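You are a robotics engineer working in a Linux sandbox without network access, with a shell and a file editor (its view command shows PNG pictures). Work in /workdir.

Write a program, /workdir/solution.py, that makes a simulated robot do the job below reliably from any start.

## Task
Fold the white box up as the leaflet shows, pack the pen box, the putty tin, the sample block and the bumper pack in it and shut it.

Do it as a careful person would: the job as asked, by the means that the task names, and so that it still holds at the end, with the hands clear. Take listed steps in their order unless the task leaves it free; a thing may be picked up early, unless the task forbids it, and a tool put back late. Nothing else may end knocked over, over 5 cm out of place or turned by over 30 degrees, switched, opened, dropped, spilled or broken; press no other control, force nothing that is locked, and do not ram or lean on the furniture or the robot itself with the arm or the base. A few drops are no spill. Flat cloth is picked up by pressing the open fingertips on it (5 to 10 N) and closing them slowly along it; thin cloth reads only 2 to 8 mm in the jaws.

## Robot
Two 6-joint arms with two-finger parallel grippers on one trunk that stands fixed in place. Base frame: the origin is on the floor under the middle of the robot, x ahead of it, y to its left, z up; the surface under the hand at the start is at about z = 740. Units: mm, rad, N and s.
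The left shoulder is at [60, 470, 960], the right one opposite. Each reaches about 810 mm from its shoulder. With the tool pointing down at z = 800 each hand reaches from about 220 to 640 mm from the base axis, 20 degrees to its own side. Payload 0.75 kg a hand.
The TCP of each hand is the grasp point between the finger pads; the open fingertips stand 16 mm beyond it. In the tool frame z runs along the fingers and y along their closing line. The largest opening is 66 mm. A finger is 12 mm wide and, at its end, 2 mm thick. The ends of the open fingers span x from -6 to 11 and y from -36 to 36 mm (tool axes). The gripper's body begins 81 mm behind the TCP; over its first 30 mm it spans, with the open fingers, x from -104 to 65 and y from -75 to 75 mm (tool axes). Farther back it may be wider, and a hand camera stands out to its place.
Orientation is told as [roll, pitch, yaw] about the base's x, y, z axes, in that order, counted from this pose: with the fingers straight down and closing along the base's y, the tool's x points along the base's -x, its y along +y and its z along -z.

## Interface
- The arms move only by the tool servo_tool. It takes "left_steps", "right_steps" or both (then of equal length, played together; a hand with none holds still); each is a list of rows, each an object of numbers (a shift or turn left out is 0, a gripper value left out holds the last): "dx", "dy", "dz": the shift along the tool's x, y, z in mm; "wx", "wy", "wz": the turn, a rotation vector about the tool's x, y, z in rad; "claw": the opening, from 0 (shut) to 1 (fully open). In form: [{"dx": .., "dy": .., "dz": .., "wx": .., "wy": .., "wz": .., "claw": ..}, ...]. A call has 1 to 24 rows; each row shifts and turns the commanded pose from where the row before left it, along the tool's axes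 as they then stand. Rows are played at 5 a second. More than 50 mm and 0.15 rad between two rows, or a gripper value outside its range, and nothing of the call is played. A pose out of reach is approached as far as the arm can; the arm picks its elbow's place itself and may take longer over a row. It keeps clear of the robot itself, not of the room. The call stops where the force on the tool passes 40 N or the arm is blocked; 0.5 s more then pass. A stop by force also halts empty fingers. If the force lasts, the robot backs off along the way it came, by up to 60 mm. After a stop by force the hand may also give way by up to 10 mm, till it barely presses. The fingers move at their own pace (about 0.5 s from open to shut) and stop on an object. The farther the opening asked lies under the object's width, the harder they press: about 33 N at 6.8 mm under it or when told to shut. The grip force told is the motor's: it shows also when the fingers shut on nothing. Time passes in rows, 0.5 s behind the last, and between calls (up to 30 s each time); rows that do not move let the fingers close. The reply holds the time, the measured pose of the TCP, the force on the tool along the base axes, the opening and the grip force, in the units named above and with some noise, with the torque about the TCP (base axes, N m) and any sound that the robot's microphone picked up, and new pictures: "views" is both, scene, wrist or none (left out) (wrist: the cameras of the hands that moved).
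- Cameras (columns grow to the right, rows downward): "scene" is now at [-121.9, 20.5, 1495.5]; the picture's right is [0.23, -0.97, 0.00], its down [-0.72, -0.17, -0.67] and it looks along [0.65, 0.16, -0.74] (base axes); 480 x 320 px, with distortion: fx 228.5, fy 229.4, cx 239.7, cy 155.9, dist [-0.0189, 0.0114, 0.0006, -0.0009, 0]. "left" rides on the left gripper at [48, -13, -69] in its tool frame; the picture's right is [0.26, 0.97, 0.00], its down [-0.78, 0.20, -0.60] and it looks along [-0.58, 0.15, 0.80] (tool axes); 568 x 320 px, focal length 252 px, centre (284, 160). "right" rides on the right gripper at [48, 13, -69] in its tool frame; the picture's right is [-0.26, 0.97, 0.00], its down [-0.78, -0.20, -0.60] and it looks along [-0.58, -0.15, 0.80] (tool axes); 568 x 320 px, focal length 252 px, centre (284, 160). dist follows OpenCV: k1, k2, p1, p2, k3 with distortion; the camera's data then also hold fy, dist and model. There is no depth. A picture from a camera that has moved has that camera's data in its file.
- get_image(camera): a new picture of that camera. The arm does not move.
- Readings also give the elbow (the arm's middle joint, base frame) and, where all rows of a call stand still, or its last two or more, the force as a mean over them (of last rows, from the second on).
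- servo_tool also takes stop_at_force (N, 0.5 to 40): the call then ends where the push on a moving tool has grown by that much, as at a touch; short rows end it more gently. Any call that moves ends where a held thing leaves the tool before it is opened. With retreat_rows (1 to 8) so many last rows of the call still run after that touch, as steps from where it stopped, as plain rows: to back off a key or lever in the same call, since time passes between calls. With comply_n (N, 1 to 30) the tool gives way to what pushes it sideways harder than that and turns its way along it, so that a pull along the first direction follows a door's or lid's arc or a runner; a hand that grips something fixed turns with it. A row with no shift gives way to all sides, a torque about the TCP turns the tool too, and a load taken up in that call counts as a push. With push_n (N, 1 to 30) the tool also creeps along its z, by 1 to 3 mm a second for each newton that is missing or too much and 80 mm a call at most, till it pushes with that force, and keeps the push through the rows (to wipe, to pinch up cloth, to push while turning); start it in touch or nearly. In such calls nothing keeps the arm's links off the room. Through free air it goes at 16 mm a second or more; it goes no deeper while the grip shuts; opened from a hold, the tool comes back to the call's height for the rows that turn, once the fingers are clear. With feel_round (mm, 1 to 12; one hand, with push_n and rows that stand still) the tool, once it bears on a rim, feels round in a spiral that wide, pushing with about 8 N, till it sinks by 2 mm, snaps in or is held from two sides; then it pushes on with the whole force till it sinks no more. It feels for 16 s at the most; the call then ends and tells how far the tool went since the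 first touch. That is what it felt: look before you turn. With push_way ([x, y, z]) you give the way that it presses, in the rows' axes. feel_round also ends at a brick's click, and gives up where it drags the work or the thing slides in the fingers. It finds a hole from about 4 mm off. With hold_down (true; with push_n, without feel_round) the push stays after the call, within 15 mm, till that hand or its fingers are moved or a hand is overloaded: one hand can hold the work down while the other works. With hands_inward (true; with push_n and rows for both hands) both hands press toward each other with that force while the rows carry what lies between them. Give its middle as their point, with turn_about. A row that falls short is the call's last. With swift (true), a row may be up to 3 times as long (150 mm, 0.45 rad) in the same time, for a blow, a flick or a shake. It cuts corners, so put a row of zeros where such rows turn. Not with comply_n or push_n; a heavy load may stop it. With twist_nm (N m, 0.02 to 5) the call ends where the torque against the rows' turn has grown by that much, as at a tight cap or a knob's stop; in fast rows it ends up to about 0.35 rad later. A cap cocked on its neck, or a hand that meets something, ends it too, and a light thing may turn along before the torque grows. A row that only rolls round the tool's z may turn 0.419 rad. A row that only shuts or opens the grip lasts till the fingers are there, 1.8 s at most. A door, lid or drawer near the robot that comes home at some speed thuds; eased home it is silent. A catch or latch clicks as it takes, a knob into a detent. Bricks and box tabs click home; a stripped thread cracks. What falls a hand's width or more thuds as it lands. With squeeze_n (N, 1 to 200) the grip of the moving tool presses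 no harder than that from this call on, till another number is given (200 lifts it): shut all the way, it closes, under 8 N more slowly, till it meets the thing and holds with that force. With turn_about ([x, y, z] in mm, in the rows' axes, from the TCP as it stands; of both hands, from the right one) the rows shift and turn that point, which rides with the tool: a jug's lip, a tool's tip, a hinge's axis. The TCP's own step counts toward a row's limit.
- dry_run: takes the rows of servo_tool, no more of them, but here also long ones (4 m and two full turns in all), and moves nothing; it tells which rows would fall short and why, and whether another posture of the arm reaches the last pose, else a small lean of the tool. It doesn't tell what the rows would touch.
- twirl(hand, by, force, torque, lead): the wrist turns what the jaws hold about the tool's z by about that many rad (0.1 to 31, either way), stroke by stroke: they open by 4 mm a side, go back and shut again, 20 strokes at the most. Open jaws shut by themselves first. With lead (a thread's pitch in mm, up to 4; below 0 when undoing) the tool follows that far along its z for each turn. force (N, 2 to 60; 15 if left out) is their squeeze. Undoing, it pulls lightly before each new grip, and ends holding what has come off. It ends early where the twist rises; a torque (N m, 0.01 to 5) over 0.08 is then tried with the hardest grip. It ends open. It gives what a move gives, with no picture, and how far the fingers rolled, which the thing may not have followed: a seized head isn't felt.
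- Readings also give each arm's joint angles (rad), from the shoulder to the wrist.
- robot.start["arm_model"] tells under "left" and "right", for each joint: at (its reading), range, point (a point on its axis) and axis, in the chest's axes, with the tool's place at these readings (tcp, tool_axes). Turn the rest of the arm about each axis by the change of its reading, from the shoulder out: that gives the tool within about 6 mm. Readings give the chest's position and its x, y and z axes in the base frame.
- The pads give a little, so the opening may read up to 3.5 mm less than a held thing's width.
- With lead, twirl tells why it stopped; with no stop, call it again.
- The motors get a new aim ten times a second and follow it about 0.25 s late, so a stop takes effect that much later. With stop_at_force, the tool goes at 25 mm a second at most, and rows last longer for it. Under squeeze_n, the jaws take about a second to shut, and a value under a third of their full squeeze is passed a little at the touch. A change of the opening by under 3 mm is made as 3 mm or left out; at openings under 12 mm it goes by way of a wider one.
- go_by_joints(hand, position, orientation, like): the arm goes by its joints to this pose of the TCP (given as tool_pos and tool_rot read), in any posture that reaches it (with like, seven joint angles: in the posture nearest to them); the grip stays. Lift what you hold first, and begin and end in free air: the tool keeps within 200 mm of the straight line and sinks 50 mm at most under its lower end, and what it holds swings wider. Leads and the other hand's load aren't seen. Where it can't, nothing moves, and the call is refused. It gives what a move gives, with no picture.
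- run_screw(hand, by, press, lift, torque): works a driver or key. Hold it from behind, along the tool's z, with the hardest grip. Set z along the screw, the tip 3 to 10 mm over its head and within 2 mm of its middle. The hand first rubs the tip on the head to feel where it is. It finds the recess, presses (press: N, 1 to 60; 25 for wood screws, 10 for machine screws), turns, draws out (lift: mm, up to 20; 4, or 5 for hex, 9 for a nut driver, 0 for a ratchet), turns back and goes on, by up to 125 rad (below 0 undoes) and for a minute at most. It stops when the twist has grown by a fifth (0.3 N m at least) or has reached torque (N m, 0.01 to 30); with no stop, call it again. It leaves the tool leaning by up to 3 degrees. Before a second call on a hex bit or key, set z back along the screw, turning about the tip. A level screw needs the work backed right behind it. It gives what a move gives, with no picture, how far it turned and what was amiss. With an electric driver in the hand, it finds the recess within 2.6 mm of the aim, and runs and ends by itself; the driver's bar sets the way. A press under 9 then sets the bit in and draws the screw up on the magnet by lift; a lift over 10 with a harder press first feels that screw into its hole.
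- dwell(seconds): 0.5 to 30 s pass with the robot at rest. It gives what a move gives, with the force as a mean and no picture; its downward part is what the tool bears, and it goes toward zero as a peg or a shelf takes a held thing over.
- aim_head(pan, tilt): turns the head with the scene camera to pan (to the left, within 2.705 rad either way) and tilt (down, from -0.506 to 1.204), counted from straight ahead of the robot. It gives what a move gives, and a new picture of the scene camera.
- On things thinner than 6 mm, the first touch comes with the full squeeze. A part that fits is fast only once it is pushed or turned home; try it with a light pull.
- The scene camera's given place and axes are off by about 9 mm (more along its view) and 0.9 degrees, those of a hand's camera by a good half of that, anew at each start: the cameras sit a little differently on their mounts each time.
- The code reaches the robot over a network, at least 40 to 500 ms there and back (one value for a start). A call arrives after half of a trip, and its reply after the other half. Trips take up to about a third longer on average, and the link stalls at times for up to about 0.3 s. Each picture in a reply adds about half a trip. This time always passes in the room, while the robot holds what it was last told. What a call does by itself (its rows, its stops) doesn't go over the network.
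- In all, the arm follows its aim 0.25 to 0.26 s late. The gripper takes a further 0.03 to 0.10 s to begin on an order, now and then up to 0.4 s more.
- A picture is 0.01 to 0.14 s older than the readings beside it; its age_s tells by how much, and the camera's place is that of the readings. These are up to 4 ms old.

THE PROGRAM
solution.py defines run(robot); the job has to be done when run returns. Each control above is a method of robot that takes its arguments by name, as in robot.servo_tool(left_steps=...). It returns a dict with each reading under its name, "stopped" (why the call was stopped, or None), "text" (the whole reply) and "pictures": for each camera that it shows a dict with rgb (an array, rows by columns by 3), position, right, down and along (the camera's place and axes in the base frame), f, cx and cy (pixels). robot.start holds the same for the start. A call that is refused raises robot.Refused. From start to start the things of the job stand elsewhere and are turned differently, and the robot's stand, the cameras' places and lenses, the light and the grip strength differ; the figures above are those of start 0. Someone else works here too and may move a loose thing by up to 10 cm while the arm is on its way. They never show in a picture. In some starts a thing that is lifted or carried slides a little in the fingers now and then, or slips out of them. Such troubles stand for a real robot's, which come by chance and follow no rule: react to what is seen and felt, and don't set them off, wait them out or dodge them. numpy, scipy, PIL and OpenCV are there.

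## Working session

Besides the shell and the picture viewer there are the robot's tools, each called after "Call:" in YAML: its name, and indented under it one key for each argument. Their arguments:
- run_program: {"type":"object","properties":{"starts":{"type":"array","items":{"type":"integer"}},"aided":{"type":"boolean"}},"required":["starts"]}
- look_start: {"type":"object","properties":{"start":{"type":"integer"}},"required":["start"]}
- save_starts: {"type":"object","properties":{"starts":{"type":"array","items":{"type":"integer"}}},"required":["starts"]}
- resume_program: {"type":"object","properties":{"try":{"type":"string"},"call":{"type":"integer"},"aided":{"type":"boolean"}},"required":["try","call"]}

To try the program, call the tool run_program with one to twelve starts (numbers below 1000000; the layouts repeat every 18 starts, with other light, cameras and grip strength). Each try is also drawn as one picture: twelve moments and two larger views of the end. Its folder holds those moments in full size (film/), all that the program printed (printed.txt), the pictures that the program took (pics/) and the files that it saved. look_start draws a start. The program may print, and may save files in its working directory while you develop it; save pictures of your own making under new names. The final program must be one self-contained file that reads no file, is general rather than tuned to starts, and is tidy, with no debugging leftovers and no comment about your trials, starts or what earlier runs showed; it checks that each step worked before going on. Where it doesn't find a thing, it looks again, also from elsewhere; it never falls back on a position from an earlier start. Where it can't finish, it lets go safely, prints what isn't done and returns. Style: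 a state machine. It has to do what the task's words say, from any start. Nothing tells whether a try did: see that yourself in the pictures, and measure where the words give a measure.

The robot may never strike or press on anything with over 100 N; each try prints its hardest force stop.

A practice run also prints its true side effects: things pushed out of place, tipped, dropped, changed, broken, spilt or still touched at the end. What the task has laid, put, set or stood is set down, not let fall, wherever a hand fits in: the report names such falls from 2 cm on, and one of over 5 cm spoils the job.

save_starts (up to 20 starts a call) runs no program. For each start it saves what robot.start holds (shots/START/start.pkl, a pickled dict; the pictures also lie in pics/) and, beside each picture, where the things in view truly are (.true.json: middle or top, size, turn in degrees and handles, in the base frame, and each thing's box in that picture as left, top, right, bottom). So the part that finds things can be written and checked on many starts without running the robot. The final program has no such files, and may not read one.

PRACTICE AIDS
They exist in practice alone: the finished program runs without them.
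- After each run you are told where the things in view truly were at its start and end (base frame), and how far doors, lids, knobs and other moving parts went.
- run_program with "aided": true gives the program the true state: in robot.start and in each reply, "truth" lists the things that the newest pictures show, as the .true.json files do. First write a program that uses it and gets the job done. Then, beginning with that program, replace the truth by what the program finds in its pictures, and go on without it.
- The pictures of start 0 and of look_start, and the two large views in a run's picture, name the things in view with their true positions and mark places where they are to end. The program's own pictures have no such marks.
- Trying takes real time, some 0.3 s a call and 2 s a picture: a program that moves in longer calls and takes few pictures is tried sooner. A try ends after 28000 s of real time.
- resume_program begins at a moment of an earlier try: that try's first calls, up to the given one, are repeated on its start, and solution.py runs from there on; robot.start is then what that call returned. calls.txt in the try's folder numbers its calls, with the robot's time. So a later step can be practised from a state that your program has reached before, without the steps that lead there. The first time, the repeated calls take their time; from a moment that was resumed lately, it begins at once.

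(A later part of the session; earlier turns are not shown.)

```bash
cd /workdir; cat src/00* src/10_* src/20_* 2>/dev/null
```

```text
"""Fold the white box, pack the four things in it and shut it."""
import collections
import contextlib
import dataclasses
import functools
import itertools

import cv2
import numpy as np
from scipy.spatial.transform import Rotation

# ---------------------------------------------------------------- geometry

TABLE = 740.0
UP = np.array([0.0, 0.0, 1.0])
SLACK = np.zeros(3)
DOWNWARD = np.diag([-1.0, 1.0, -1.0])
rad, deg, norm = np.radians, np.degrees, np.linalg.norm


class Trouble(Exception):
    """A step could not be done."""


class Stopped(Trouble):
    """The robot ended a move early."""


def vec(*values):
    return np.array(values, float)


def unit(v):
    v = np.asarray(v, float)
    return v / (norm(v, axis=-1, keepdims=True) + 1e-12)


def wrap(angle):
    return (angle + np.pi) % (2 * np.pi) - np.pi


def rot_y(angle):
    c, s = np.cos(angle), np.sin(angle)
    return np.array([[c, 0, s], [0, 1, 0], [-s, 0, c]])


def rot_z(angle):
    c, s = np.cos(angle), np.sin(angle)
    return np.array([[c, -s, 0], [s, c, 0], [0, 0, 1]])


def turn(w):
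    """The rotation matrix of a rotation vector."""
    angle = np.sqrt(w[0] ** 2 + w[1] ** 2 + w[2] ** 2) + 1e-12
    k = np.array([[0, -w[2], w[1]], [w[2], 0, -w[0]], [-w[1], w[0], 0]]) / angle
    return np.eye(3) + np.sin(angle) * k + (1 - np.cos(angle)) * k @ k


def rotvec(matrix):
    return Rotation.from_matrix(matrix).as_rotvec()


def frame(z, y):
    """Axes with this z, and a y as near to the given one as it can be."""
    z = unit(z)
    y = unit(y - z * np.dot(y, z))
    return np.column_stack([np.cross(y, z), y, z])


class Pose:
    """A rigid motion: calling it moves points, @ chains two."""

    def __init__(self, p=(0, 0, 0), R=np.eye(3)):
        self.p, self.R = np.asarray(p, float), R

    def __call__(self, points):
        return np.asarray(points, float) @ self.R.T + self.p

    def __matmul__(self, other):
        return Pose(self.R @ other.p + self.p, self.R @ other.R)

    def back(self, points):
        return (np.asarray(points, float) - self.p) @ self.R

    def inverse(self):
        return Pose(-self.p @ self.R, self.R.T)

    def shifted(self, by):
        return Pose(self.p + by, self.R)

    def toward(self, other, part):
        return Pose(self.p + part * (other.p - self.p), self.R @ turn(part * rotvec(self.R.T @ other.R)))


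def about(pivot, w):
    """The turn by the rotation vector w about a point."""
    R = turn(w)
    return Pose(pivot - R @ pivot, R)


# ---------------------------------------------------------------- the arms' build

SIDE = {"left": 1.0, "right": -1.0}
SHOULDER = {hand: vec(60, 470 * side, 960) for hand, side in SIDE.items()}
UPPER_ARM, FOREARM, HAND = vec(59.5, 0, 300), 300.05, 199.75
JOINT_LOW = vec(-3.0, -1.78, 0.33, -3.0, -1.79, -2.97)
JOINT_HIGH = vec(3.0, 1.20, 3.05, 3.0, 2.15, 2.97)
JAW = 66.0


def links(hand, q):
    """The elbow, the wrist and the tool's pose at these joint angles."""
    s = -SIDE[hand]
    R = rot_z(s * q[0]) @ rot_y(q[1])
    elbow = SHOULDER[hand] + R @ UPPER_ARM
    R = R @ rot_y(q[2])
    wrist = elbow + R[:, 2] * FOREARM
    R = R @ rot_z(s * q[3]) @ rot_y(q[4]) @ rot_z(s * q[5])
    return elbow, wrist, Pose(wrist + R[:, 2] * HAND, R)


def forward(hand, q):
    return links(hand, q)[2]


def postures(hand, pose):
    """The joint angles, wrist bent down and wrist bent up, that give a pose; none if it is too far."""
    s = -SIDE[hand]
    wrist = pose.p - pose.R[:, 2] * HAND - SHOULDER[hand]
    upper, kink = norm(UPPER_ARM), np.arctan2(UPPER_ARM[0], UPPER_ARM[2])
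    cosine = (wrist @ wrist - upper ** 2 - FOREARM ** 2) / (2 * upper * FOREARM)
    if abs(cosine) > 1:
        return []
    bend, waist = np.arccos(cosine), np.arctan2(wrist[1], wrist[0])
    lean = (np.arctan2(np.hypot(wrist[0], wrist[1]), wrist[2]) - kink
            - np.arctan2(FOREARM * np.sin(bend), upper + FOREARM * cosine))
    M = (rot_z(waist) @ rot_y(lean + bend + kink)).T @ pose.R
    return [vec(s * waist, lean, bend + kink, s * np.arctan2(k * M[1, 2], k * M[0, 2]),
                k * np.arccos(np.clip(M[2, 2], -1, 1)), s * np.arctan2(k * M[2, 1], -k * M[2, 0])) for k in (1, -1)]


def posture(hand, pose):
    return (postures(hand, pose) or [None])[0]


def nearest_posture(hand, pose, near):
    found = postures(hand, pose)
    return min(found, key=lambda q: abs(wrap(q - near)).sum()) if found else None


def in_range(q):
    return q is not None and bool((q > JOINT_LOW).all() and (q < JOINT_HIGH).all())


def gravity_load(q):
    """The torque of the arm's weight on each joint, in N m."""
    slope = q[1] + q[2]
    elbow = 3.44 * np.sin(slope) + 0.68 * (np.sin(slope) * np.cos(q[4]) + np.cos(slope) * np.sin(q[4]) * np.cos(q[3]))
    return vec(0, 6.1 * np.sin(q[1] + 0.166) + elbow, elbow, -0.68 * np.sin(slope) * np.sin(q[4]) * np.sin(q[3]),
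               0.68 * (np.cos(slope) * np.sin(q[4]) + np.sin(slope) * np.cos(q[4]) * np.cos(q[3])), 0)


def levers(hand, q):
    """For each joint, how far the fingertips go as it turns, in metres a radian."""
    tips = np.array([forward(hand, q + step)(fingertip()) for step in np.eye(7, 6) * 1e-4])
    return (tips[:6] - tips[6]) * 10


def fingertip(opening=0.0, side=0.0):
    """The middle of a finger's end in the tool's frame."""
    return vec(3.8, side * opening / 2, 15.9)


def low_corner(R, opening=0.0, side=0.0, normal=UP):
    """The corner of a finger's end that first meets a face with this normal when the tool has these axes."""
    x, y, _ = normal @ R
    across = np.clip(side - 2 * np.clip(10 * y, -1, 1), side - 1, side + 1) if side else -np.clip(20 * y, -2, 2)
    return fingertip(opening, side) + vec(-5 * np.clip(10 * x, -1, 1), 1.3 * across, 0)


@dataclasses.dataclass
class Key:
    """A moment of a stroke: the tool's pose, the jaws' opening, the fingertips' push and the box as it is then.

    What is None stays as it was."""
    pose: Pose
    opening: float = None
    push: np.ndarray = None
    box: object = None

    def but(self, **changes):
        return dataclasses.replace(self, **changes)

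    def shifted(self, by):
        return self.but(pose=self.pose.shifted(by))

    def drawn(self, by):
        """Drawn back along the fingers."""
        return self.shifted(-by * self.pose.R[:, 2])


def tip_at(point, R, tip=fingertip(), opening=None, **more):
    """The key that puts a point of the hand at a place. Mirrored axes give the mirrored stroke."""
    return Key(Pose(point - R @ tip, R * (1, np.sign(np.linalg.det(R)), 1)), opening, **more)


def leaning(hand, point, out, sideways=0.0, roll=0.0, swing=0.0):
    """Tool axes at a point, from angles in degrees: fingers down, leaning away from the shoulder and sideways."""
    away, s = point - SHOULDER[hand], SIDE[hand]
    return (rot_z(np.arctan2(away[1], away[0]) - s * rad(swing)) @ turn(rad(vec(s * sideways, -out, 0)))
            @ DOWNWARD @ rot_z(s * rad(roll)))


# ---------------------------------------------------------------- moving the arms

JOINT_PLAY = vec(4.6, 4.7, 7.8, 2.7, 1.8, 5.2) / 1000
PLAY_BY_LOAD = vec(0, 1.16, 0, 0, 0, 0) / 1000
JOINT_DROOP = vec(0, 2.9, 2.86, 13, 10, 0) / 1000
JOINT_STIFFNESS = vec(72, 275, 215, 72, 100, 22)


def rows_for(change):
    """How many rows a change of push needs: the arms are soft, so the command has far to go."""
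    return int(norm(change * (1, 1, 0.4)) / 4) + 1


class Arm:
    """One arm: where it is wanted, what it was told, and how its readings differ from the truth."""

    def __init__(self, rig, name):
        self.rig, self.name = rig, name
        self.errors = np.zeros(14)    # six joint offsets, two sags, the camera's shift and turn on its mount
        self.jaws = self.opening()    # the opening that was asked
        self.load = None
        self.forget(self.read_pose())

    def forget(self, told):
        """Begin anew from where the arm stands."""
        self.told = told
        self.q = self.drive = self.joints()
        self.lead = np.zeros(6)       # which way each joint last went
        self.push = SLACK             # the force that the fingertips are to press with
        self.holding = None           # the spot of the box that they hold down

    def read_pose(self):
        reply = self.rig.reply
        R = Rotation.from_euler("xyz", reply[self.name + "_tool_rot"]).as_matrix() @ DOWNWARD
        return Pose(reply[self.name + "_tool_pos"], R)

    def read_joints(self):
        return np.delete(self.rig.reply[self.name + "_joint angles"], 2)

    def opening(self):
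        return self.rig.reply[self.name + "_opening"]

    def force(self):
        return np.array(self.rig.reply[self.name + "_ft_force"])

    def offsets(self, q, errors=None):
        errors = self.errors if errors is None else errors
        return errors[:6] + vec(0, errors[6] / 10, errors[7] / 4, 0, 0, 0) * gravity_load(q)

    def joints(self):
        q = self.read_joints()
        return q + self.offsets(q)

    def pose(self):
        """Where the tool is."""
        return forward(self.name, self.joints())

    def aim(self):
        """Where the tool is wanted."""
        return forward(self.name, self.q)

    def key(self, **changes):
        return Key(self.aim(), **changes)

    def lag(self):
        """How far the fingertips are short of where they are wanted."""
        return self.aim()(fingertip()) - self.pose()(fingertip())

    def stiffness(self):
        """The force at the fingertips for each millimetre that they are held back."""
        lever = levers(self.name, self.q)
        return np.linalg.inv(1000 * lever.T @ (lever / JOINT_STIFFNESS[:, None]))

    def rows_to(self, q):
        """The row or two that take the arm to these true joint angles, with friction and droop made up for."""
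        load = gravity_load(q)
        drive = q + levers(self.name, q) @ self.push / JOINT_STIFFNESS if self.push.any() else q
        free = vec(1, 0, 0, 1, 1, 1) if self.push[2] < -15 else 1    # bearing down hard, a change would overload
        self.lead = np.clip(self.lead + free * (drive - self.drive) / 0.001, -1, 1)
        self.q, self.drive = q, drive
        goal = forward(self.name, drive - self.offsets(q) - JOINT_DROOP * load
                       + (JOINT_PLAY + PLAY_BY_LOAD * abs(load)) * self.lead)
        count = int(max(norm(goal.p - self.told.p) / 48, norm(rotvec(self.told.R.T @ goal.R)) / 0.145)) + 1
        rows = []
        for left in range(count, 0, -1):
            step = self.told.inverse() @ self.told.toward(goal, 1 / left)
            shift, w = step.p.round(1), rotvec(step.R).round(3)
            self.told = self.told @ Pose(shift, turn(w))
            rows.append(dict(zip(("dx", "dy", "dz", "wx", "wy", "wz"), map(float, [*shift, *w]))))
        return rows

    def line_to(self, pose, step, q):
        """Joint angles along a straight line from a posture to a pose."""
        here, path = forward(self.name, q), []
        count = int(max(norm(pose.p - here.p), 250 * norm(rotvec(here.R.T @ pose.R))) / step) + 1
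        for i in range(1, count + 1):
            before, q = q, nearest_posture(self.name, here.toward(pose, i / count), q)
            if not in_range(q) or abs(q - before).max() > 0.7:
                raise Trouble(f"the {self.name} hand can't reach")
            path.append(q)
        return path

    def swing(self, goal, start=None):
        """Joint angles on the direct way to a posture."""
        start = self.q if start is None else start
        marks = [forward(self.name, q) for q in np.linspace(start, goal, 9)]
        longest = max(max(norm(a.p - b.p) / 32, norm(rotvec(a.R.T @ b.R)) / 0.11) for a, b in zip(marks, marks[1:]))
        return list(np.linspace(start, goal, int(max(8 * longest, abs(goal - start).max() / 0.2)) + 2)[1:])


class Rig:
    """The robot with its two arms and its newest readings."""

    def __init__(self, robot):
        self.robot, self.reply, self.clicks = robot, robot.start, 0
        self.arms = {name: Arm(self, name) for name in SIDE}

    def call(self, control, **arguments):
        reply = getattr(self.robot, control)(**arguments)
        if "time" in reply:
            self.reply = reply
        self.clicks += sum(line.count("click") for line in reply["text"].splitlines() if "heard" in line)
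        return reply

    def anchor(self, arm, pose):
        """Go to an absolute pose in free air, so that the commanded pose is known exactly."""
        self.call("go_by_joints", hand=arm.name, position=pose.p.tolist(),
                  orientation=Rotation.from_matrix(pose.R @ DOWNWARD).as_euler("xyz").tolist(),
                  like=list(self.reply[arm.name + "_joint angles"]))
        arm.forget(pose)

    def play(self, arm, track, **how):
        """Play rows, each with its joint angles, its push and its opening."""
        track = collections.deque(track)
        while track:
            rows = []
            while track and len(rows) < 22:
                q, arm.push, opening = track.popleft()
                rows += arm.rows_to(q)
                if opening is not None and opening != arm.jaws:
                    arm.jaws, rows[-1]["claw"] = opening, float(np.clip(opening / JAW, 0, 1))
            stopped = self.call("servo_tool", **{arm.name + "_steps": rows}, **how)["stopped"]
            if stopped:
                arm.forget(arm.read_pose())
                arm.jaws = arm.opening()
                raise Stopped(stopped)

    def follow(self, arm, *keys, step=8.0, **how):
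        """Move through keys in one go; the push and the opening change evenly from each to the next."""
        track = [(arm.q, arm.push, arm.jaws)]
        for key in keys:
            q, push, opening = track[-1]
            more_push = SLACK if key.push is None else key.push - push
            more_opening = 0.0 if key.opening is None else key.opening - opening
            leg = arm.line_to(key.pose, step, q)
            leg += [leg[-1]] * (rows_for(more_push) - len(leg))
            stages = max(1, abs(more_opening) // 4)    # the jaws can't make smaller steps
            for i, q in enumerate(leg, 1):
                part = i / len(leg)
                track.append((q, push + part * more_push, opening + more_opening * np.ceil(part * stages) / stages))
        self.play(arm, track[1:], **how)

    def work(self, arm, *keys, most):
        """Go from key to key against a load, pushing the harder the more the last step fell short."""
        for key in keys:
            push = arm.push + 0.6 * arm.stiffness() @ arm.lag()
            self.follow(arm, key.but(push=push * min(1, most / (norm(push) + 1e-9))), step=12)

    def press(self, arm, force):
        """Bear down with a force, as the arm feels it."""
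        for _ in range(3):
            change = np.clip(arm.force()[2] - force, -6, 10) * UP
            if norm(change) < 2.5:
                return
            self.follow(arm, arm.key(push=arm.push + change))

    def settle(self, arm):
        """In free air, make up for what the fingertips are off sideways."""
        wanted = arm.aim()(fingertip())
        for _ in range(3):
            off = (wanted - arm.pose()(fingertip())) * (1, 1, 0)
            if norm(off) < 1.0:
                return
            self.follow(arm, arm.key().shifted(0.8 * off))

    def grip(self, arm, opening, squeeze=200):
        """Move only the jaws."""
        self.play(arm, [(arm.q, arm.push, opening)] * 4, squeeze_n=squeeze)

    def wait(self, seconds):
        self.call("dwell", seconds=seconds)
```

```bash
cd /workdir; cat src/30_* src/35_* src/40_*
```

```text
# ---------------------------------------------------------------- the box

CARD = 741.2


def mirrored(half):
    return half + [(-x, y) for x, y in half[::-1]]


def box_panels():
    """Each panel's parent, crease point, crease axis and outline on the flat blank (y toward the lid)."""
    panels = {
        "base": (None, (91.5, 0), (0, 1), mirrored([(91.5, -96.5), (91.5, 96.5)])),
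        "front": ("base", (0, -96.5), (-1, 0), mirrored([(93.8, -145.6), (93.8, -96.5)])),
        "rim": ("front", (0, -145.6), (-1, 0), mirrored([(89.3, -152.3), (89.3, -145.6)])),
        "inner": ("rim", (0, -152.3), (-1, 0), mirrored([(86.8, -197.6), (89.3, -152.3)])),
        "back": ("base", (0, 96.5), (1, 0), mirrored([(90.7, 96.5), (90.7, 145.8)])),
        "lid": ("back", (0, 145.8), (1, 0), mirrored([(87.3, 145.8), (87.3, 328.4)])),
        "flap": ("lid", (0, 328.4), (1, 0), mirrored([(82.2, 328.4), (71, 369)])),
    }
    for s, which in ((1, "far "), (-1, "near ")):
        def sided(points):
            return [(s * x, y) for x, y in points[::s]]
        side = which + "side"
        panels[side] = ("base", (s * 91.5, 0), (0, -s), sided([(91.5, -93), (141, -93), (141, 93), (91.5, 93)]))
        panels[which + "front ear"] = (side, (s * 117, -93), (-1, 0), sided(
            [(95.3, -93), (95.3, -151.5), (129, -151.5), (139, -132), (139, -93)]))
        panels[which + "back ear"] = (side, (s * 117, 93), (1, 0), sided(
            [(93.5, 93), (139, 93), (138.5, 128.3), (127.8, 148.4), (93.5, 148.4)]))
        panels[which + "wing"] = ("lid", (s * 87.5, 237), (0, -s), sided(
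            [(87.5, 150.8), (97, 154), (107, 163), (117, 177), (126.6, 196.4), (126.5, 305.7), (87.5, 321)]))
    return {name: (parent, vec(*pivot, 0), vec(*axis, 0), np.array([(x, y, 0.0) for x, y in outline]))
            for name, (parent, pivot, axis, outline) in panels.items()}


PANELS = box_panels()


class Box:
    """Where the box lies, whether its lid is to the left (side 1) or right (-1), and its creases' angles in degrees."""

    def __init__(self, place, side, angles=None):
        self.place, self.side = np.array(place, float), side
        self.angles = dict.fromkeys(PANELS, 0.0)
        self.angles.update(angles or {})

    def pose(self):
        return Pose((*self.place[:2], CARD), rot_z(self.place[2]) * (1, self.side, 1))

    def folded(self, angles):
        return Box(self.place, self.side, {**self.angles, **angles})

    def moved(self, place):
        return Box(place, self.side, self.angles)

    def frames(self):
        """For each panel, the motion that takes the flat blank's points to where they are."""
        frames = {}
        for name, (parent, pivot, axis, _) in PANELS.items():
            frames[name] = (frames[parent] if parent else self.pose()) @ about(pivot, axis * rad(self.angles[name]))
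        return frames

    def crease(self, name):
        """Axes on a panel's crease: x toward its parent, y along the crease, z off the parent's inner face."""
        parent, pivot, axis, _ = PANELS[name]
        return self.frames()[parent] @ Pose(pivot, frame(UP, axis))


def inside_by(outline, points):
    """How far points lie within a convex outline that runs anticlockwise; negative outside."""
    along = unit(np.roll(outline, -1, 0) - outline)[:, :2]
    inward = along[:, ::-1] * (-1, 1)
    return (points[..., :2] @ inward.T - (outline[:, :2] * inward).sum(1)).min(-1)


def cut_edges():
    """Points along the blank's cut edges: panel, place, direction, and the free width beside each."""
    runs = []
    for name, (_, _, _, outline) in PANELS.items():
        runs += [(name, a, b, None) for a, b in zip(outline, np.roll(outline, -1, 0))]
    for x in (-69, 32.5):
        runs += [("base", vec(x, -86, 0), vec(x + 36.5, -86, 0), 4.5),
                 ("base", vec(x + 36.5, -90.5, 0), vec(x, -90.5, 0), 4.5)]
    found = []
    for name, a, b, gap in runs:
        along = unit(b - a)
        count = max(1, round(norm(b - a) / 5))
        for i in range(count):
            point = a + (b - a) * (i + 0.5) / count
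            if point[1] < -197 and 34 < abs(point[0]) < 68:
                point[1] = -200.4
            beside = point + np.outer(np.arange(0.7, 30), np.cross(along, UP))
            covered = np.any([inside_by(panel[3], beside) > -0.2 for panel in PANELS.values()], 0)
            free = gap or (float(covered.argmax()) if covered.any() else 99.0)
            if free > 0:
                found.append((name, point, along, free))
    return [np.array(column) for column in zip(*found)]


EDGE_PANEL, EDGE_POINT, EDGE_ALONG, EDGE_FREE = cut_edges()
EDGES_OF = {name: np.flatnonzero(EDGE_PANEL == name) for name in PANELS}


def placed(frames, flat=EDGE_POINT):
    """Where points that belong to the cut edges are."""
    points = np.empty_like(flat)
    for name, rows in EDGES_OF.items():
        points[rows] = frames[name](flat[rows])
    return points


# ---------------------------------------------------------------- the things

SIZES = {"sample block": vec(75, 45, 19), "bumper pack": vec(60, 40, 20),
         "pen box": vec(115, 20, 20), "putty tin": vec(50, 50, 20)}


class Thing:
    """One of the things to pack. Its pose is that of its middle, with x along its length."""

    def __init__(self, name, pose):
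        self.name, self.pose, self.size = name, pose, SIZES[name]
        self.round = name == "putty tin"

    def distance(self, points):
        return norm(np.maximum(abs(self.pose.back(points)) - self.size / 2, 0), axis=-1)

    def rim(self, level=1.0):
        """Points round its top (level 1) or its foot (level -1), anticlockwise."""
        if self.round:
            flat = np.array([(np.cos(a), np.sin(a)) for a in rad(np.arange(0, 360, 15))])
        else:
            flat = vec((1, 1), (-1, 1), (-1, -1), (1, -1))
        return self.pose(np.column_stack([flat, np.full(len(flat), level)]) * self.size / 2)

    def balls(self):
        length, width, _ = self.size
        return np.array([(*self.pose((x, 0, 0)), 0.7 * width) for x in np.linspace(-1, 1, 5) * (length - width) / 2])


def lying(name, x, y, yaw, floor=TABLE):
    return Thing(name, Pose((x, y, floor + SIZES[name][2] / 2), rot_z(yaw)))


# ---------------------------------------------------------------- seeing

ARM_ERRORS = vec(.012, .012, .012, .035, .02, .05, .005, .008, 5, 4, 5, .007, .007, .007)
HEAD_ERRORS = vec(6, 6, 9, .012, .012, .012)


def camera_mount(hand):
    s = -SIDE[hand]
    return Pose((47.9, 12.8 * s, -69), frame(vec(-0.5767, -0.1527 * s, 0.8025), vec(-0.7759, -0.2052 * s, -0.5966)))


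def nudge(errors):
    return Pose(errors[:3], turn(errors[3:]))


class View:
    """A picture with its camera; arm is None for the scene camera."""

    def __init__(self, picture, arm, head_errors):
        self.arm, self.rgb = arm, np.asarray(picture["rgb"], np.uint8)
        self.focal = vec(picture["f"], picture.get("fy", picture["f"]))
        self.centre = vec(picture["cx"], picture["cy"]) - 0.5
        self.dist = picture.get("dist")
        self.given = Pose(picture["position"], frame(np.array(picture["along"]), np.array(picture["down"])))
        if arm:
            self.q, self.opening = arm.read_joints(), max(arm.opening(), 0.0)
        self.camera = self.true_camera(arm.errors if arm else head_errors)
        smooth = cv2.GaussianBlur(self.rgb.astype(np.float32), (0, 0), 0.8 if arm else 0.5)
        self.blue, self.value = np.ascontiguousarray(smooth[..., 2]), smooth.max(2)
        self.paleness = smooth[..., 2] / (smooth[..., 0] + 1)
        self.bright = np.percentile(self.value, 95)
        size = 5 if arm else 2
        dark = cv2.morphologyEx(np.uint8(self.value < (0.33 if arm else 0.5) * self.bright), cv2.MORPH_OPEN,
                                np.ones((size + 1, size + 1)))
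        self.hidden = cv2.dilate(dark, np.ones((2 * size + 1, 2 * size + 1)))

    def true_mount(self, errors):
        return camera_mount(self.arm.name) @ nudge(errors[8:])

    def true_camera(self, errors):
        if not self.arm:
            return self.given @ nudge(errors)
        return forward(self.arm.name, self.q + self.arm.offsets(self.q, errors)) @ self.true_mount(errors)

    def project(self, points, camera=None):
        local = (camera or self.camera).back(points)
        xy = local[..., :2] / np.maximum(local[..., 2:], 1.0)
        if self.dist is not None:
            k1, k2, p1, p2 = self.dist[:4]
            r2 = np.minimum((xy ** 2).sum(-1, keepdims=True), 4.0)
            xy = (xy * (1 + k1 * r2 + k2 * r2 ** 2) + 2 * xy.prod(-1, keepdims=True) * (p1, p2)
                  + (r2 + 2 * xy ** 2) * (p2, p1))
        return xy * self.focal + self.centre


def sample(image, pixels, outside=0):
    pixels = np.clip(pixels, -1e4, 1e4).astype(np.float32)
    flat = pixels.ndim == 2
    pixels = pixels[None] if flat else pixels
    found = cv2.remap(image, pixels[..., 0], pixels[..., 1], cv2.INTER_LINEAR, borderValue=outside)
    return found[0] if flat else found


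def find_steps(image, hidden, pixels, normals, reach, least):
    """Along each normal, where the picture darkens most: whether there is such a step, and its pixel."""
    offsets = np.arange(-reach - 2, reach + 3)
    lines = pixels[:, None] + normals[:, None] * offsets[:, None]
    profile = sample(image, lines)
    blind = sample(hidden, lines, 255) > 0
    blind = blind[:, :-2] | blind[:, 2:]
    fall = profile[:, :-2] - profile[:, 2:]
    k = np.argmax((fall * ~blind * (1 - 0.3 * (offsets[1:-1] / reach) ** 2))[:, 1:-1], 1) + 1
    rows = np.arange(len(k))
    a, b, c = fall[rows, k - 1], fall[rows, k], fall[rows, k + 1]
    shift = offsets[k + 1] + np.clip(0.5 * (a - c) / (a - 2 * b + c - 1e-6), -1, 1)
    found = (b > least) & (b >= a) & (b >= c) & ~blind[rows, k] & ~blind[:, reach + 1]
    return found, pixels + normals * shift[:, None]


def solve(blocks, x, prior, spread, scale, rounds=3):
    """Robust Gauss-Newton. Each block is (indices of the unknowns that it depends on, function of x)."""
    x = x.copy()
    for _ in range(rounds):
        H, g = np.diag(spread ** -2.0), (x - prior) / spread ** 2
        for indices, misses in blocks:
            r = misses(x)
            if not len(r):
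                continue
            J = np.empty((len(r), len(indices)))
            for column, i in enumerate(indices):
                moved = x.copy()
                moved[i] += spread[i] * 1e-3
                J[:, column] = (misses(moved) - r) / (spread[i] * 1e-3)
            weight = 0.15 / (scale ** 2 + r ** 2)
            H[np.ix_(indices, indices)] += J.T @ (J * weight[:, None])
            g[indices] += J.T @ (r * weight)
        x -= np.linalg.solve(H, g)
    return x, np.sqrt(np.diag(np.linalg.inv(H)))


def table_map(view, height, cell):
    """The picture laid out on a level plane, with each cell's place."""
    x, y = np.meshgrid(np.arange(0, 900, cell), np.arange(-750, 750, cell), indexing="ij")
    places = np.dstack([x, y, np.full(x.shape, height)]).astype(float)
    return sample(view.rgb, view.project(places)).astype(np.float32), places


def find_blank(view):
    """The flat blank in a picture of the scene, or None."""
    cell = 5
    colour, places = table_map(view, CARD, cell)
    paleness = colour[..., 2] / (colour[..., 0] + 1)
    middle = (abs(places[..., 0] - 450) < 220) & (abs(places[..., 1]) < 420)
    white_level = np.percentile(colour[middle, 2], 95)
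    lit = colour[..., 0] > 0.6 * white_level
    split = cv2.threshold(np.uint8(np.clip(paleness[middle & lit] * 200, 0, 255)), 0, 1, cv2.THRESH_OTSU)[0] / 200
    white = np.float32((paleness > split) & (colour[..., 2] > 0.78 * white_level))
    wood = np.float32(lit & (paleness <= split))
    half, best = 70, (0.0, None)
    pad = lambda image: np.pad(image, half)
    for yaw in rad(np.arange(-180, 180, 3)):
        shape = np.zeros((2 * half + 1, 2 * half + 1), np.float32)
        for _, _, _, outline in PANELS.values():
            corners = ((outline - (0, 85, 0)) @ rot_z(yaw).T)[:, 1::-1] / cell + half
            cv2.fillConvexPoly(shape, np.int32(corners * 16), 1.0, shift=4)
        border = cv2.dilate(shape, np.ones((7, 7))) - shape
        score = (cv2.matchTemplate(pad(white - 2 * wood), shape, cv2.TM_CCORR)
                 - 2 * cv2.matchTemplate(pad(white), border, cv2.TM_CCORR)) / shape.sum()
        at = np.unravel_index(score.argmax(), score.shape)
        if score[at] > best[0]:
            x, y, _ = places[at] - rot_z(yaw) @ (0, 85, 0)
            best = (score[at], Box((x, y, yaw), 1) if np.cos(yaw) > 0 else Box((x, y, wrap(yaw + np.pi)), -1))
    return best[1] if best[0] > 0.35 else None


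def edge_pixels(view, frames, camera=None):
    """The cut edges in a picture: pixels, outward normals, and how many pixels a millimetre of card covers."""
    pixels = view.project(placed(frames), camera)
    normals = unit(view.project(placed(frames, EDGE_POINT + EDGE_ALONG), camera) - pixels)[:, ::-1] * (1, -1)
    outward = view.project(placed(frames, EDGE_POINT + np.cross(EDGE_ALONG, UP)), camera) - pixels
    gain = (outward * normals).sum(1)
    return pixels, normals * np.sign(gain)[:, None], abs(gain)


def finger_edges(hand, opening):
    """Points on the fingers' outline as the hand's camera sees it, and the outline's direction there."""
    corners = np.array([(17.25, 18.22, -25), (8.85, 0.66, 15.9), (8.85, -0.11, 15.9), (-1.31, -0.11, 15.9),
                        (-15.5, 3.7, -25)]) + (0, opening / 2, 0)
    points, along = [], []
    for s in (1, -1):
        for a, b, count in [(0, 1, 14), (2, 3, 6), (3, 4, 14)][:3 if opening > 40 else 1]:
            a, b = corners[a] * (1, s, 1), corners[b] * (1, s, 1)
            points += list(np.linspace(a, b, count + 2)[1:-1])
            along += [s * unit(b - a)] * count
    return np.array(points), np.array(along)


def calibrate(views, arms, box):
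    """Fit the arms' and the cameras' errors and the flat blank's place to pictures of the blank and the fingers.

    Returns the scene camera's errors and the median miss in pixels."""
    spread = np.concatenate([(30, 30, 0.1), HEAD_ERRORS] + [ARM_ERRORS] * len(arms))
    prior = np.concatenate([box.place, np.zeros(len(spread) - 3)])
    share = {None: np.arange(3, 9), **{arm: 9 + 14 * i + np.arange(14) for i, arm in enumerate(arms)}}

    def blank_block(view, x, reach):
        own = share[view.arm]
        camera, frames = view.true_camera(x[own]), box.moved(x[:3]).frames()
        pixels, normals, gain = edge_pixels(view, frames, camera)
        found, seen = find_steps(view.blue, view.hidden, pixels, normals, reach, 0.08 * view.bright)
        found &= (gain * EDGE_FREE > 4) & (camera.back(placed(frames))[:, 2] > 20)
        flat, normals, seen = EDGE_POINT[found] + 0.8 * UP, normals[found], seen[found]
        return np.r_[0:3, own], lambda x: (
            (view.project(box.moved(x[:3]).pose()(flat), view.true_camera(x[own])) - seen) * normals).sum(1)

    def finger_block(view, x, reach):
        own = share[view.arm]
        points, along = finger_edges(view.arm.name, view.opening)
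        pixels = view.project(points, view.true_mount(x[own]))
        normals = unit(view.project(points + along, view.true_mount(x[own])) - pixels)[:, ::-1] * (1, -1)
        shade = np.minimum(view.value, (0.45 if reach > 4 else 1.0) * view.bright).astype(np.float32)
        found, seen = find_steps(shade, np.zeros_like(view.hidden), pixels, normals, reach, 0.08 * view.bright)
        points, normals, seen = points[found], normals[found], seen[found]
        return own[8:], lambda x: 0.5 * ((view.project(points, view.true_mount(x[own])) - seen) * normals).sum(1)

    x = prior.copy()
    for reach in (6, 4, 3):
        x, _ = solve([blank_block(view, x, reach) for view in views if not view.arm], x, prior, spread, reach / 4)
    for reach in (40, 32, 24, 16, 10, 6, 4):
        blanks = [blank_block(view, x, reach if view.arm else 3) for view in views]
        fingers = [finger_block(view, x, reach) for view in views if view.arm]
        x, _ = solve(blanks + fingers, x, prior, spread, reach / 6)
    box.place = x[:3]
    for arm in arms:
        arm.errors = x[share[arm]]
        arm.q = arm.joints()
    worst = max(np.median(abs(np.concatenate([misses(x) for view, (_, misses) in zip(views, blanks)
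                                              if view.arm is arm] + [[99.0]]))) for arm in arms)
    return x[3:9], worst
```

```bash
cd /workdir; cat src/50_* src/60_* src/65_*
```

```text
# ---------------------------------------------------------------- keeping clear

HAND_BALLS = np.array([(0, y, -93, 21) for y in (-58, -30, 0, 30, 58)] + [
    (0, 0, -130, 34), (0, 0, -170, 34), (0, 0, -200, 40), (-83, 0, -114, 31), (-48, 0, -120, 20), (52, 0, -74, 20)],
    float)
FINGER_BALLS = np.array([(3.8, 1, 11, 4), (3, 4, 2, 6.5), (2, 7, -10, 11), (1, 11, -28, 16), (0, 12, -55, 20)])
FINGERS = 2 * len(FINGER_BALLS)
DECK_FRONT, DECK_TOP = 165.0, 840.0


def arm_balls(arm, q, opening):
    """Balls that cover an arm and its load, fingers first: their middles and radii."""
    elbow, wrist, tool = links(arm.name, q)
    finger = FINGER_BALLS + (0, opening / 2, 0, 0)
    balls = np.vstack([finger, finger * (1, -1, 1, 1), HAND_BALLS] + ([arm.load.balls()] if arm.load else []))
    return np.vstack([tool(balls[:, :3]), np.linspace(wrist, elbow, 7)[1:]]), np.r_[balls[:, 3], [38.0] * 6]


class Obstacles:
    """What an arm must keep off: table, deck, leaflet, the other arm, the box and the things."""

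    def __init__(self, arm, opening, other, box, leaflet, things):
        self.arm, self.opening, self.leaflet, self.things = arm, opening, leaflet, things
        self.other = arm_balls(other, other.q, other.jaws)
        self.frames = box.frames() if box else {}

    def gaps(self, q, opening=None, folded=None):
        """Each ball's distance from the table, from the box and the things, and from all the rest."""
        middles, radii = arm_balls(self.arm, q, self.opening if opening is None else opening)
        rest = (norm(middles[:, None] - self.other[0], axis=2) - self.other[1]).min(1)
        rest = np.minimum(rest, np.maximum(middles[:, 0] - DECK_FRONT, middles[:, 2] - DECK_TOP))
        if self.leaflet:
            local = self.leaflet.back(middles)
            beside = np.maximum(abs(local[:, 1]) - 200, local[:, 2] - 280)
            rest = np.minimum(rest, np.maximum(0.2 * local[:, 2] - local[:, 0], beside))
        work = np.full(len(radii), 1e3)
        for name, placing in (folded.frames() if folded else self.frames).items():
            local = placing.back(middles)
            work = np.minimum(work, np.hypot(local[:, 2], np.minimum(inside_by(PANELS[name][3], local), 0)))
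        for thing in self.things:
            work = np.minimum(work, thing.distance(middles))
        return middles[:, 2] - TABLE - radii, work - radii, rest - radii

    def room(self, q):
        table, work, rest = self.gaps(q)
        return min(table.min() - 20, work.min(), rest.min())

    def ease(self, keys, least=0.0):
        """How well the arm can pass through these keys: 1 with room to spare, under 0 not at all."""
        worst, before = 1.0 if keys else -9.0, None
        for key in keys:
            q = posture(self.arm.name, key.pose)
            if not in_range(q) or (before is not None and abs(q - before).max() > 1.5):
                return -9.0
            table, work, rest = self.gaps(q, key.opening, key.box)
            worst = min(worst, (q[2] - 0.4) / 0.35, (q[4] - 0.12) / 0.25, (2.97 - abs(q[5])) / 0.3,
                        table[FINGERS:].min() / 20, (work[FINGERS:].min() + 3) / 15, rest.min() / 25)
            before = q
            if worst < least:
                break
        return worst

    def easiest(self, stroke, choices, least=0.0):
        """Of a stroke's options, the first that is easy, else the easiest; with its ease."""
        best = (least, None)
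        for option in itertools.product(*choices):
            ease = self.ease(stroke(*option), best[0])
            if ease > best[0] + 0.02:
                best = (ease, option)
            if ease >= 1:
                break
        return best

    def route(self, goal, start=None):
        """A clear joint path to a posture: direct if it can be, else by way of one or two others."""
        arm = self.arm
        start = arm.q if start is None else start
        ends = [(forward(arm.name, q).p, self.room(q)) for q in (start, goal)]

        def leg(a, b):
            path = arm.swing(b, a)
            for q in np.linspace(a, b, 2 * len(path) + 1)[1:]:
                place = forward(arm.name, q).p
                if self.room(q) < min([18.0] + [room - 1 + 0.15 * norm(place - p) for p, room in ends]):
                    return None
            return path

        direct = leg(start, goal)
        if direct:
            return direct
        chance = np.random.default_rng(0)
        outs, ins = [], []
        for attempt in range(300):
            scatter = min(1.0, attempt / 60)
            part = (0, 1, 0.5)[attempt % 3] if attempt < 18 else chance.uniform()
            via = (start + part * (goal - start) + scatter * chance.normal(size=6) * (0.3, 0.2, 0.3, 0.4, 0.3, 0.4)
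                   - vec(0, 0.08 + 0.07 * (attempt // 3 % 6), 0, 0, 0, 0))
            if not in_range(via):
                continue
            out, into = leg(start, via), leg(via, goal)
            if out and into:
                return out + into
            for other, rest in (ins if out else outs if into else [])[-4:]:
                link = leg(via, other) if out else leg(other, via)
                if link:
                    return out + link + rest if out else rest + link + into
            if out or into:
                (outs if out else ins).append((via, out or into))
        raise Trouble(f"no clear way for the {arm.name} arm")


def survey_postures(arm, box, obstacles):
    """Postures from which the hand's camera sees the flat blank so that its pictures tell the arm's errors."""
    chance = np.random.default_rng(1)
    points, along = box.pose()(EDGE_POINT[EDGE_FREE > 9]), EDGE_ALONG[EDGE_FREE > 9] @ box.pose().R.T
    mount, known, chosen = camera_mount(arm.name), np.eye(14), []

    def camera(q, errors):
        return forward(arm.name, q + arm.offsets(q, errors)) @ mount @ nudge(errors[8:])

    def information(q):
        eye = camera(q, np.zeros(14))
        local = eye.back(points)
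        u, v = (local[:, :2] / np.maximum(local[:, 2:], 1)).T
        seen = (abs(u) < 1.0) & (abs(v) < 0.55) & ((v < -0.25) | (abs(u) < 0.25))
        if seen.sum() < 50:
            return np.zeros((14, 14))
        normals = unit(np.cross(local[seen], along[seen] @ eye.R))
        J = np.hstack([normals, np.cross(local[seen], normals)]) * 250 / norm(local[seen], axis=1)[:, None]
        steps = [eye.inverse() @ camera(q, errors) for errors in np.diag(ARM_ERRORS)]
        K = np.array([np.r_[step.p, step.R[2, 1], step.R[0, 2], step.R[1, 0]] for step in steps]).T
        doubt = np.linalg.inv(0.3 * J.T @ J + 1e-6 * np.eye(6)) + np.diag([0.3] * 3 + [4e-6] * 3)
        return K.T @ np.linalg.solve(doubt, K)

    for roll in (0, 52, 97, 137, 23, -52, -97, -137):
        candidates = []
        for _ in range(1500):
            place = box.pose()(chance.uniform((-170, -260, 65), (140, 380, 170)))
            R = leaning(arm.name, place, *chance.uniform((-17, -34, roll - 17), (46, 34, roll + 17)))
            q = posture(arm.name, Pose(place, R))
            if in_range(q) and q[4] > 0.35 and abs(q[3]) < 1.3 and q[2] > 0.5 and obstacles.room(q) > 30:
                candidates.append((q, information(q)))
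                if len(candidates) == 50:
                    break
        if candidates:
            q, gained = max(candidates, key=lambda c: np.linalg.slogdet(known + c[1])[1])
            known = known + gained
            chosen.append(q)
    return chosen


def viewpoint(arm, spot, obstacles, distance, avoid=()):
    """The nearest posture from which the hand's camera looks down on a spot, past the other arm."""
    mount, ray, found = camera_mount(arm.name), unit(vec(0, -0.17, 1)), []
    middles, radii = obstacles.other
    for out, sideways, roll in itertools.product((-20, -8, 4, 16), (-20, 0, 20), range(-135, 136, 45)):
        R = leaning(arm.name, spot, out, sideways, roll)
        way = R @ mount.R @ ray
        q = posture(arm.name, Pose(spot - distance * way - R @ mount.p, R))
        if way[2] < -0.7 and in_range(q) and q[2] > 0.5 and q[4] > 0.3:
            nearest = spot - way * np.clip((spot - middles) @ way, 0, distance)[:, None]
            sight = (norm(middles - nearest, axis=1) - radii).min()
            alike = sum(max(0.0, 1.5 - norm(q - other)) for other in avoid)
            found.append((norm((q - arm.q) * (2, 2, 1, 0.5, 0.5, 0.4)) + max(0.0, 70 - sight) / 25 + 3 * alike, q))
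    for _, q in sorted(found, key=lambda pair: pair[0]):
        if obstacles.room(q) > 25:
            return q
    if distance > 380:
        raise Trouble(f"the {arm.name} hand has no place to look from")
    return viewpoint(arm, spot, obstacles, distance + 50, avoid)


# ---------------------------------------------------------------- the workplace

class Job:
    """The robot, what it knows of the table, and the moves that all steps share."""

    def __init__(self, robot):
        self.rig = Rig(robot)
        self.arms = list(self.rig.arms.values())
        self.head_errors = np.zeros(6)
        self.box = self.leaflet = self.station = None
        self.things = {}

    def hands(self):
        """The arm at the box's front and the arm at its lid."""
        return self.arms[::-self.box.side]

    def other(self, arm):
        return self.arms[arm is self.arms[0]]

    def obstacles(self, arm, opening=JAW):
        return Obstacles(arm, opening, self.other(arm), self.box, self.leaflet, list(self.things.values()))

    def view(self, arm=None):
        name = arm.name if arm else "scene"
        return View(self.rig.call("get_image", camera=name)["pictures"][name], arm, self.head_errors)

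    def travel(self, arm, q, opening=JAW):
        """Go to a posture through free air."""
        self.release(arm)
        for _ in range(3):
            self.rig.play(arm, [(via, SLACK, opening) for via in self.obstacles(arm, opening).route(q) + [q]])
            if norm(arm.lag()) < 7 and norm(rotvec(arm.pose().R.T @ arm.aim().R)) < rad(2):
                return
            self.rig.anchor(arm, arm.read_pose())
        raise Trouble(f"the {arm.name} hand doesn't get to where it is sent")

    def rest(self, arm):
        self.travel(arm, posture(arm.name, REST[arm.name]))

    def best(self, arm, stroke, *choices):
        _, option = self.obstacles(arm).easiest(stroke, choices)
        require(option, f"the {arm.name} hand has no room")
        return option

    def plan(self, arm, stroke, *choices):
        return list(stroke(*self.best(arm, stroke, *choices)))

    def approach(self, arm, key, way=25 * UP):
        self.travel(arm, posture(arm.name, key.pose.shifted(way)), key.opening)
        self.rig.follow(arm, key.but(push=SLACK))

    def leave(self, arm, by=45 * UP):
        arm.holding = None
        self.rig.follow(arm, arm.key(push=SLACK), arm.key().shifted(by), step=12)

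    def release(self, arm):
        if arm.holding:
            self.leave(arm, 75 * UP)

    def look(self, *creases, arm=None, at=(0, 0, 20)):
        """Measure where the box is and how far these creases are folded. An arm that is given goes to look."""
        if arm:
            self.release(arm)
            self.travel(arm, viewpoint(arm, self.box.pose()(at), self.obstacles(arm), 270))
        self.box = track([self.view(each) for each in [None] + self.arms], self.box, creases)
        return self.box.angles


REST = {hand: Pose((300, 480 * side, 1000), DOWNWARD) for hand, side in SIDE.items()}


def require(condition, complaint):
    if not condition:
        raise Trouble(complaint)


# ---------------------------------------------------------------- strokes on the card

LEANS = (20, -20, 28, -28, 10, -10, 36, -36, 43, -43)
UPRIGHT_FIRST = (0, 10, -10) + LEANS[:4] + LEANS[6:]
FLIPS = (1, -1)
OUTER, BOTH, INNER = 1, 0, -1
WALL, SPAN, GRIP = 49.5, 183.0, 18.0    # a wall's height, the base's width, how deep the jaws take a panel
SIDES = ("near side", "far side")
FRONT_EARS = ("near front ear", "far front ear")
BACK_EARS = ("near back ear", "far back ear")
WINGS = ("near wing", "far wing")


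class Across:
    """Keys with the jaws across a crease. The tool leans along the crease; flip tells which finger is the outer."""

    def __init__(self, crease, along, lean, flip):
        self.crease, self.along, self.flip = crease, along, flip
        self.upright = frame(vec(0, np.sin(rad(lean)), -np.cos(rad(lean))), vec(-flip, 0, 0))

    def key(self, finger, spot, tilt, opening=JAW, standing=False, **more):
        """A fingertip at a spot of the crease's cross-section, with the hand tilted outward."""
        R = self.crease.R @ rot_y(-rad(tilt)) @ self.upright
        side = finger * self.flip
        tip = low_corner(R, opening, side) if standing else fingertip(opening, side)
        return tip_at(self.crease((spot[0], self.along, spot[1])), R, tip, opening, **more)


def section(*panels, off=0.0):
    """In a crease's cross-section, the end of a row of panels, each given by its bend and its width."""
    angle, spot = 0.0, np.zeros(2)
    for bend, width in panels:
        angle += rad(bend)
        spot = spot + width * vec(-np.cos(angle), np.sin(angle))
    return spot + off * vec(np.sin(angle), np.cos(angle))


def under(edge, tilt, depth):
    """Where the outer fingertip is when an edge lies so far up its pad, or as far up as the table allows."""
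    way = vec(np.sin(rad(tilt + 5)), -np.cos(rad(tilt + 5)))
    return edge + way * np.clip((edge[1] - 1.5) / -way[1], 0, depth)


def hold(job, arm, spot, swings=(20, 35, 0, -20), leans=(38, 30, 20, 45, 10)):
    """Press the base to the table with both fingertips."""
    if arm.holding != spot:
        point = job.box.pose()((*spot, 1.5))

        def stroke(swing, lean):
            R = leaning(arm.name, point, lean, swing=swing)
            return [tip_at(point + height * UP, R, low_corner(R), JAW) for height in (0, 60)]

        job.approach(arm, job.plan(arm, stroke, swings, leans)[0], 60 * UP)
        job.rig.follow(arm, arm.key(push=-20 * UP))
        arm.holding = spot
    job.rig.press(arm, 27)


def grip_wall(job, arm, name, along, leans, depth=17):
    """Take a standing wall between the jaws from above. Returns the key of the grip."""
    angle = job.box.angles[name]

    def stroke(lean, flip):
        key = Across(job.box.crease(name), along, lean, flip).key(BOTH, section((angle, WALL - depth)), 90 - angle, 30)
        return [key, key.drawn(45)]

    key, above = job.plan(arm, stroke, leans, FLIPS)
    job.approach(arm, key, above.pose.p - key.pose.p)
    pinch(job, arm, name)
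    return key


def pinch(job, arm, name):
    job.rig.grip(arm, 0.0)
    require(1.0 < arm.opening() < 9.0, f"the {name} is not in the jaws")


def prying(across, width, box):
    """The keys that press a fingertip into a flat panel's edge, lift it by friction, and let it go again."""
    def key(angle, gap=0, force=(0, 0, 0)):
        return across.key(OUTER, section((angle, width + gap), off=-1.2), 8, standing=True, box=box,
                          push=across.crease.R @ rot_y(rad(angle)) @ force)

    return [key(0, 8), *(key(angle, force=(7, 0, 0.7)) for angle in (0, 2, 6, 12, 18, 24, 30, 36)), key(24, 20)]


def pry(job, arm, keys):
    """Bend a crease so far that its panel stays a little off the table. It has to be quick, since the tip creeps."""
    rig, inward = job.rig, unit(keys[1].push * (1, 1, 0))
    job.approach(arm, keys[0].shifted(UP), 18 * UP)
    rig.follow(arm, keys[0].but(push=-6 * UP))
    edge = keys[1].shifted((arm.pose().p - keys[0].pose.p) * UP)
    rig.follow(arm, edge.but(push=9 * inward - 6 * UP), edge.but(push=7 * inward - 8 * UP))
    rig.follow(arm, *(key.shifted(arm.pose().p - keys[1].pose.p) for key in keys[1:]), step=30)


def fold_ear(job, arm, name, peak):
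    """Sweep an ear round its crease with the shut fingers."""
    pivot, now = PANELS[name][1], job.box.angles[name]
    way = np.sign(peak - now)
    spot = vec(np.sign(pivot[0]) * 120, np.sign(pivot[1]) * 130, -9 * way)
    frames = [job.box.folded({name: angle}).frames()[name] for angle in np.linspace(now - 22 * way, peak, 12)]
    rise = 45 * np.sign(pivot[0]) * frames[0].R[:, 0]

    def stroke(slant):
        R = leaning(arm.name, frames[0](spot), *slant)
        return [tip_at(placing(spot), R, opening=0.0, push=way * placing.R[:, 2]) for placing in frames]

    slants = sorted(itertools.product((-10, 0, 10, 20, 30), (0, -15, 15)),
                    key=lambda slant: stroke(slant)[0].pose.R[:, 2] @ rise)
    keys = job.plan(arm, stroke, slants)
    job.approach(arm, keys[0], rise)
    job.rig.follow(arm, *keys[1:], step=14)
    job.rig.wait(5)
    job.rig.follow(arm, *(key.but(push=SLACK) for key in [*keys[-3:-8:-2], keys[-7].shifted(rise)]), step=16)


def twist(job, arm, name, peak):
    """Take a wing or the flap between the jaws while the lid stands off the table, and turn it round its crease."""
    crease, s = job.box.crease(name), np.sign(PANELS[name][1][0])

    def stroke(flip, slant):
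        keys = []
        for angle in np.linspace(job.box.angles[name], peak, 8):
            across = rad(np.interp(angle, (0, 90), (slant, 25)) if s else 90 - slant)
            panel = crease @ Pose(R=rot_y(rad(angle)))
            R = panel.R @ frame(vec(np.sin(across), (s or 1) * np.cos(across), 0), flip * UP)
            keys.append(tip_at(panel((-27 if s else -23, -s * 53, 0)), R, opening=0.0))
        return keys

    keys = job.plan(arm, stroke, FLIPS, (25, 15, 8) if s else UPRIGHT_FIRST)
    job.approach(arm, keys[0].but(opening=40), -45 * keys[0].pose.R[:, 2])
    pinch(job, arm, name)
    job.rig.follow(arm, *keys[1:], step=18)
    job.rig.wait(2)
    job.rig.follow(arm, *keys[-2:-5:-1], step=18)
    job.rig.grip(arm, 14)
    job.rig.follow(arm, arm.key().drawn(45), step=25)
    job.box.angles[name] = 0.55 * peak


def press_over(job, arm, name, peak):
    """Stand one finger on the lid, with the lid on the table, and draw a wing down toward it with the other."""
    s, angles = np.sign(PANELS[name][1][0]), job.box.angles
    wide = -40 * np.cos(rad(angles[name])) - 12
    spans = [(vec(wide, 4), vec(wide + JAW, 4), down) for down in (0, 0.33, 0.66)] + [(vec(-21, 0), vec(45, 0), 1)]
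    spans += [(section((angle, 28), off=-1.5) - (0, 1.5), vec(45, 0), 1) for angle in np.linspace(70, peak, 8)]

    def stroke(lean, flip):
        keys = []
        for outer, inner, down in spans:
            box = job.box.folded({crease: angles[crease] * (1 - down) for crease in ("back", "lid")})
            tilt = -deg(np.arctan2(outer[1] - inner[1], inner[0] - outer[0]))
            key = Across(box.crease(name), -25 * s, lean * s, flip).key(
                INNER, inner + (2, 1.5), tilt, min(norm(outer - inner), JAW), standing=True, box=box)
            keys.append(key.but(opening=key.opening - 2) if tilt else key)
        return keys

    keys = job.plan(arm, stroke, (25, 35, 42), FLIPS)
    job.approach(arm, keys[0], -55 * keys[0].pose.R[:, 2])
    job.rig.follow(arm, *keys[1:4], keys[3].but(push=-20 * UP), step=12)
    for key in keys[4:]:
        job.rig.follow(arm, key, step=12)
    job.rig.wait(5)
    job.rig.follow(arm, *keys[-2:5:-1], keys[5].but(push=SLACK), step=20)
    job.leave(arm, 75 * UP)
    job.box.angles.update({name: 88, "back": 2, "lid": 2})


def sweep_lid(job, arm, back, lid):
    """Get a tilted finger under the lid's end and raise it till back wall and lid stand at these angles."""
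    crease, start = job.box.crease("back"), job.box.angles
    end = "flap" if start["flap"] < 20 else "lid"

    def stroke(lean, flip):
        keys = []
        for part in np.linspace(0, 1, 9) ** 1.3:
            box = job.box.folded({name: start[name] + part * (angle - start[name])
                                  for name, angle in (("back", back), ("lid", lid))})
            edge = crease.back(box.frames()[end]((0, PANELS[end][3][:, 1].max() + 1, -1.5)))[::2]
            tilt = np.interp(box.angles["back"] + box.angles["lid"], (30, 100), (43, 6))
            keys.append(Across(crease, 0, lean, flip).key(OUTER, under(edge, tilt, 18), tilt, box=box))
        return [keys[0].shifted((-30 if end == "flap" else -55) * crease.R[:, 0])] + keys

    keys = job.plan(arm, stroke, UPRIGHT_FIRST, FLIPS)
    job.approach(arm, keys[0])
    job.rig.work(arm, *keys[1:], most=2.5)
    job.rig.wait(6)
    away = keys[5].shifted(-30 * crease.R[:, 0])
    job.rig.follow(arm, keys[8].but(push=SLACK), *keys[7:4:-1], away, away.shifted(70 * UP), step=16)
    job.box.angles.update(back=0.4 * back, lid=0.4 * lid)
```

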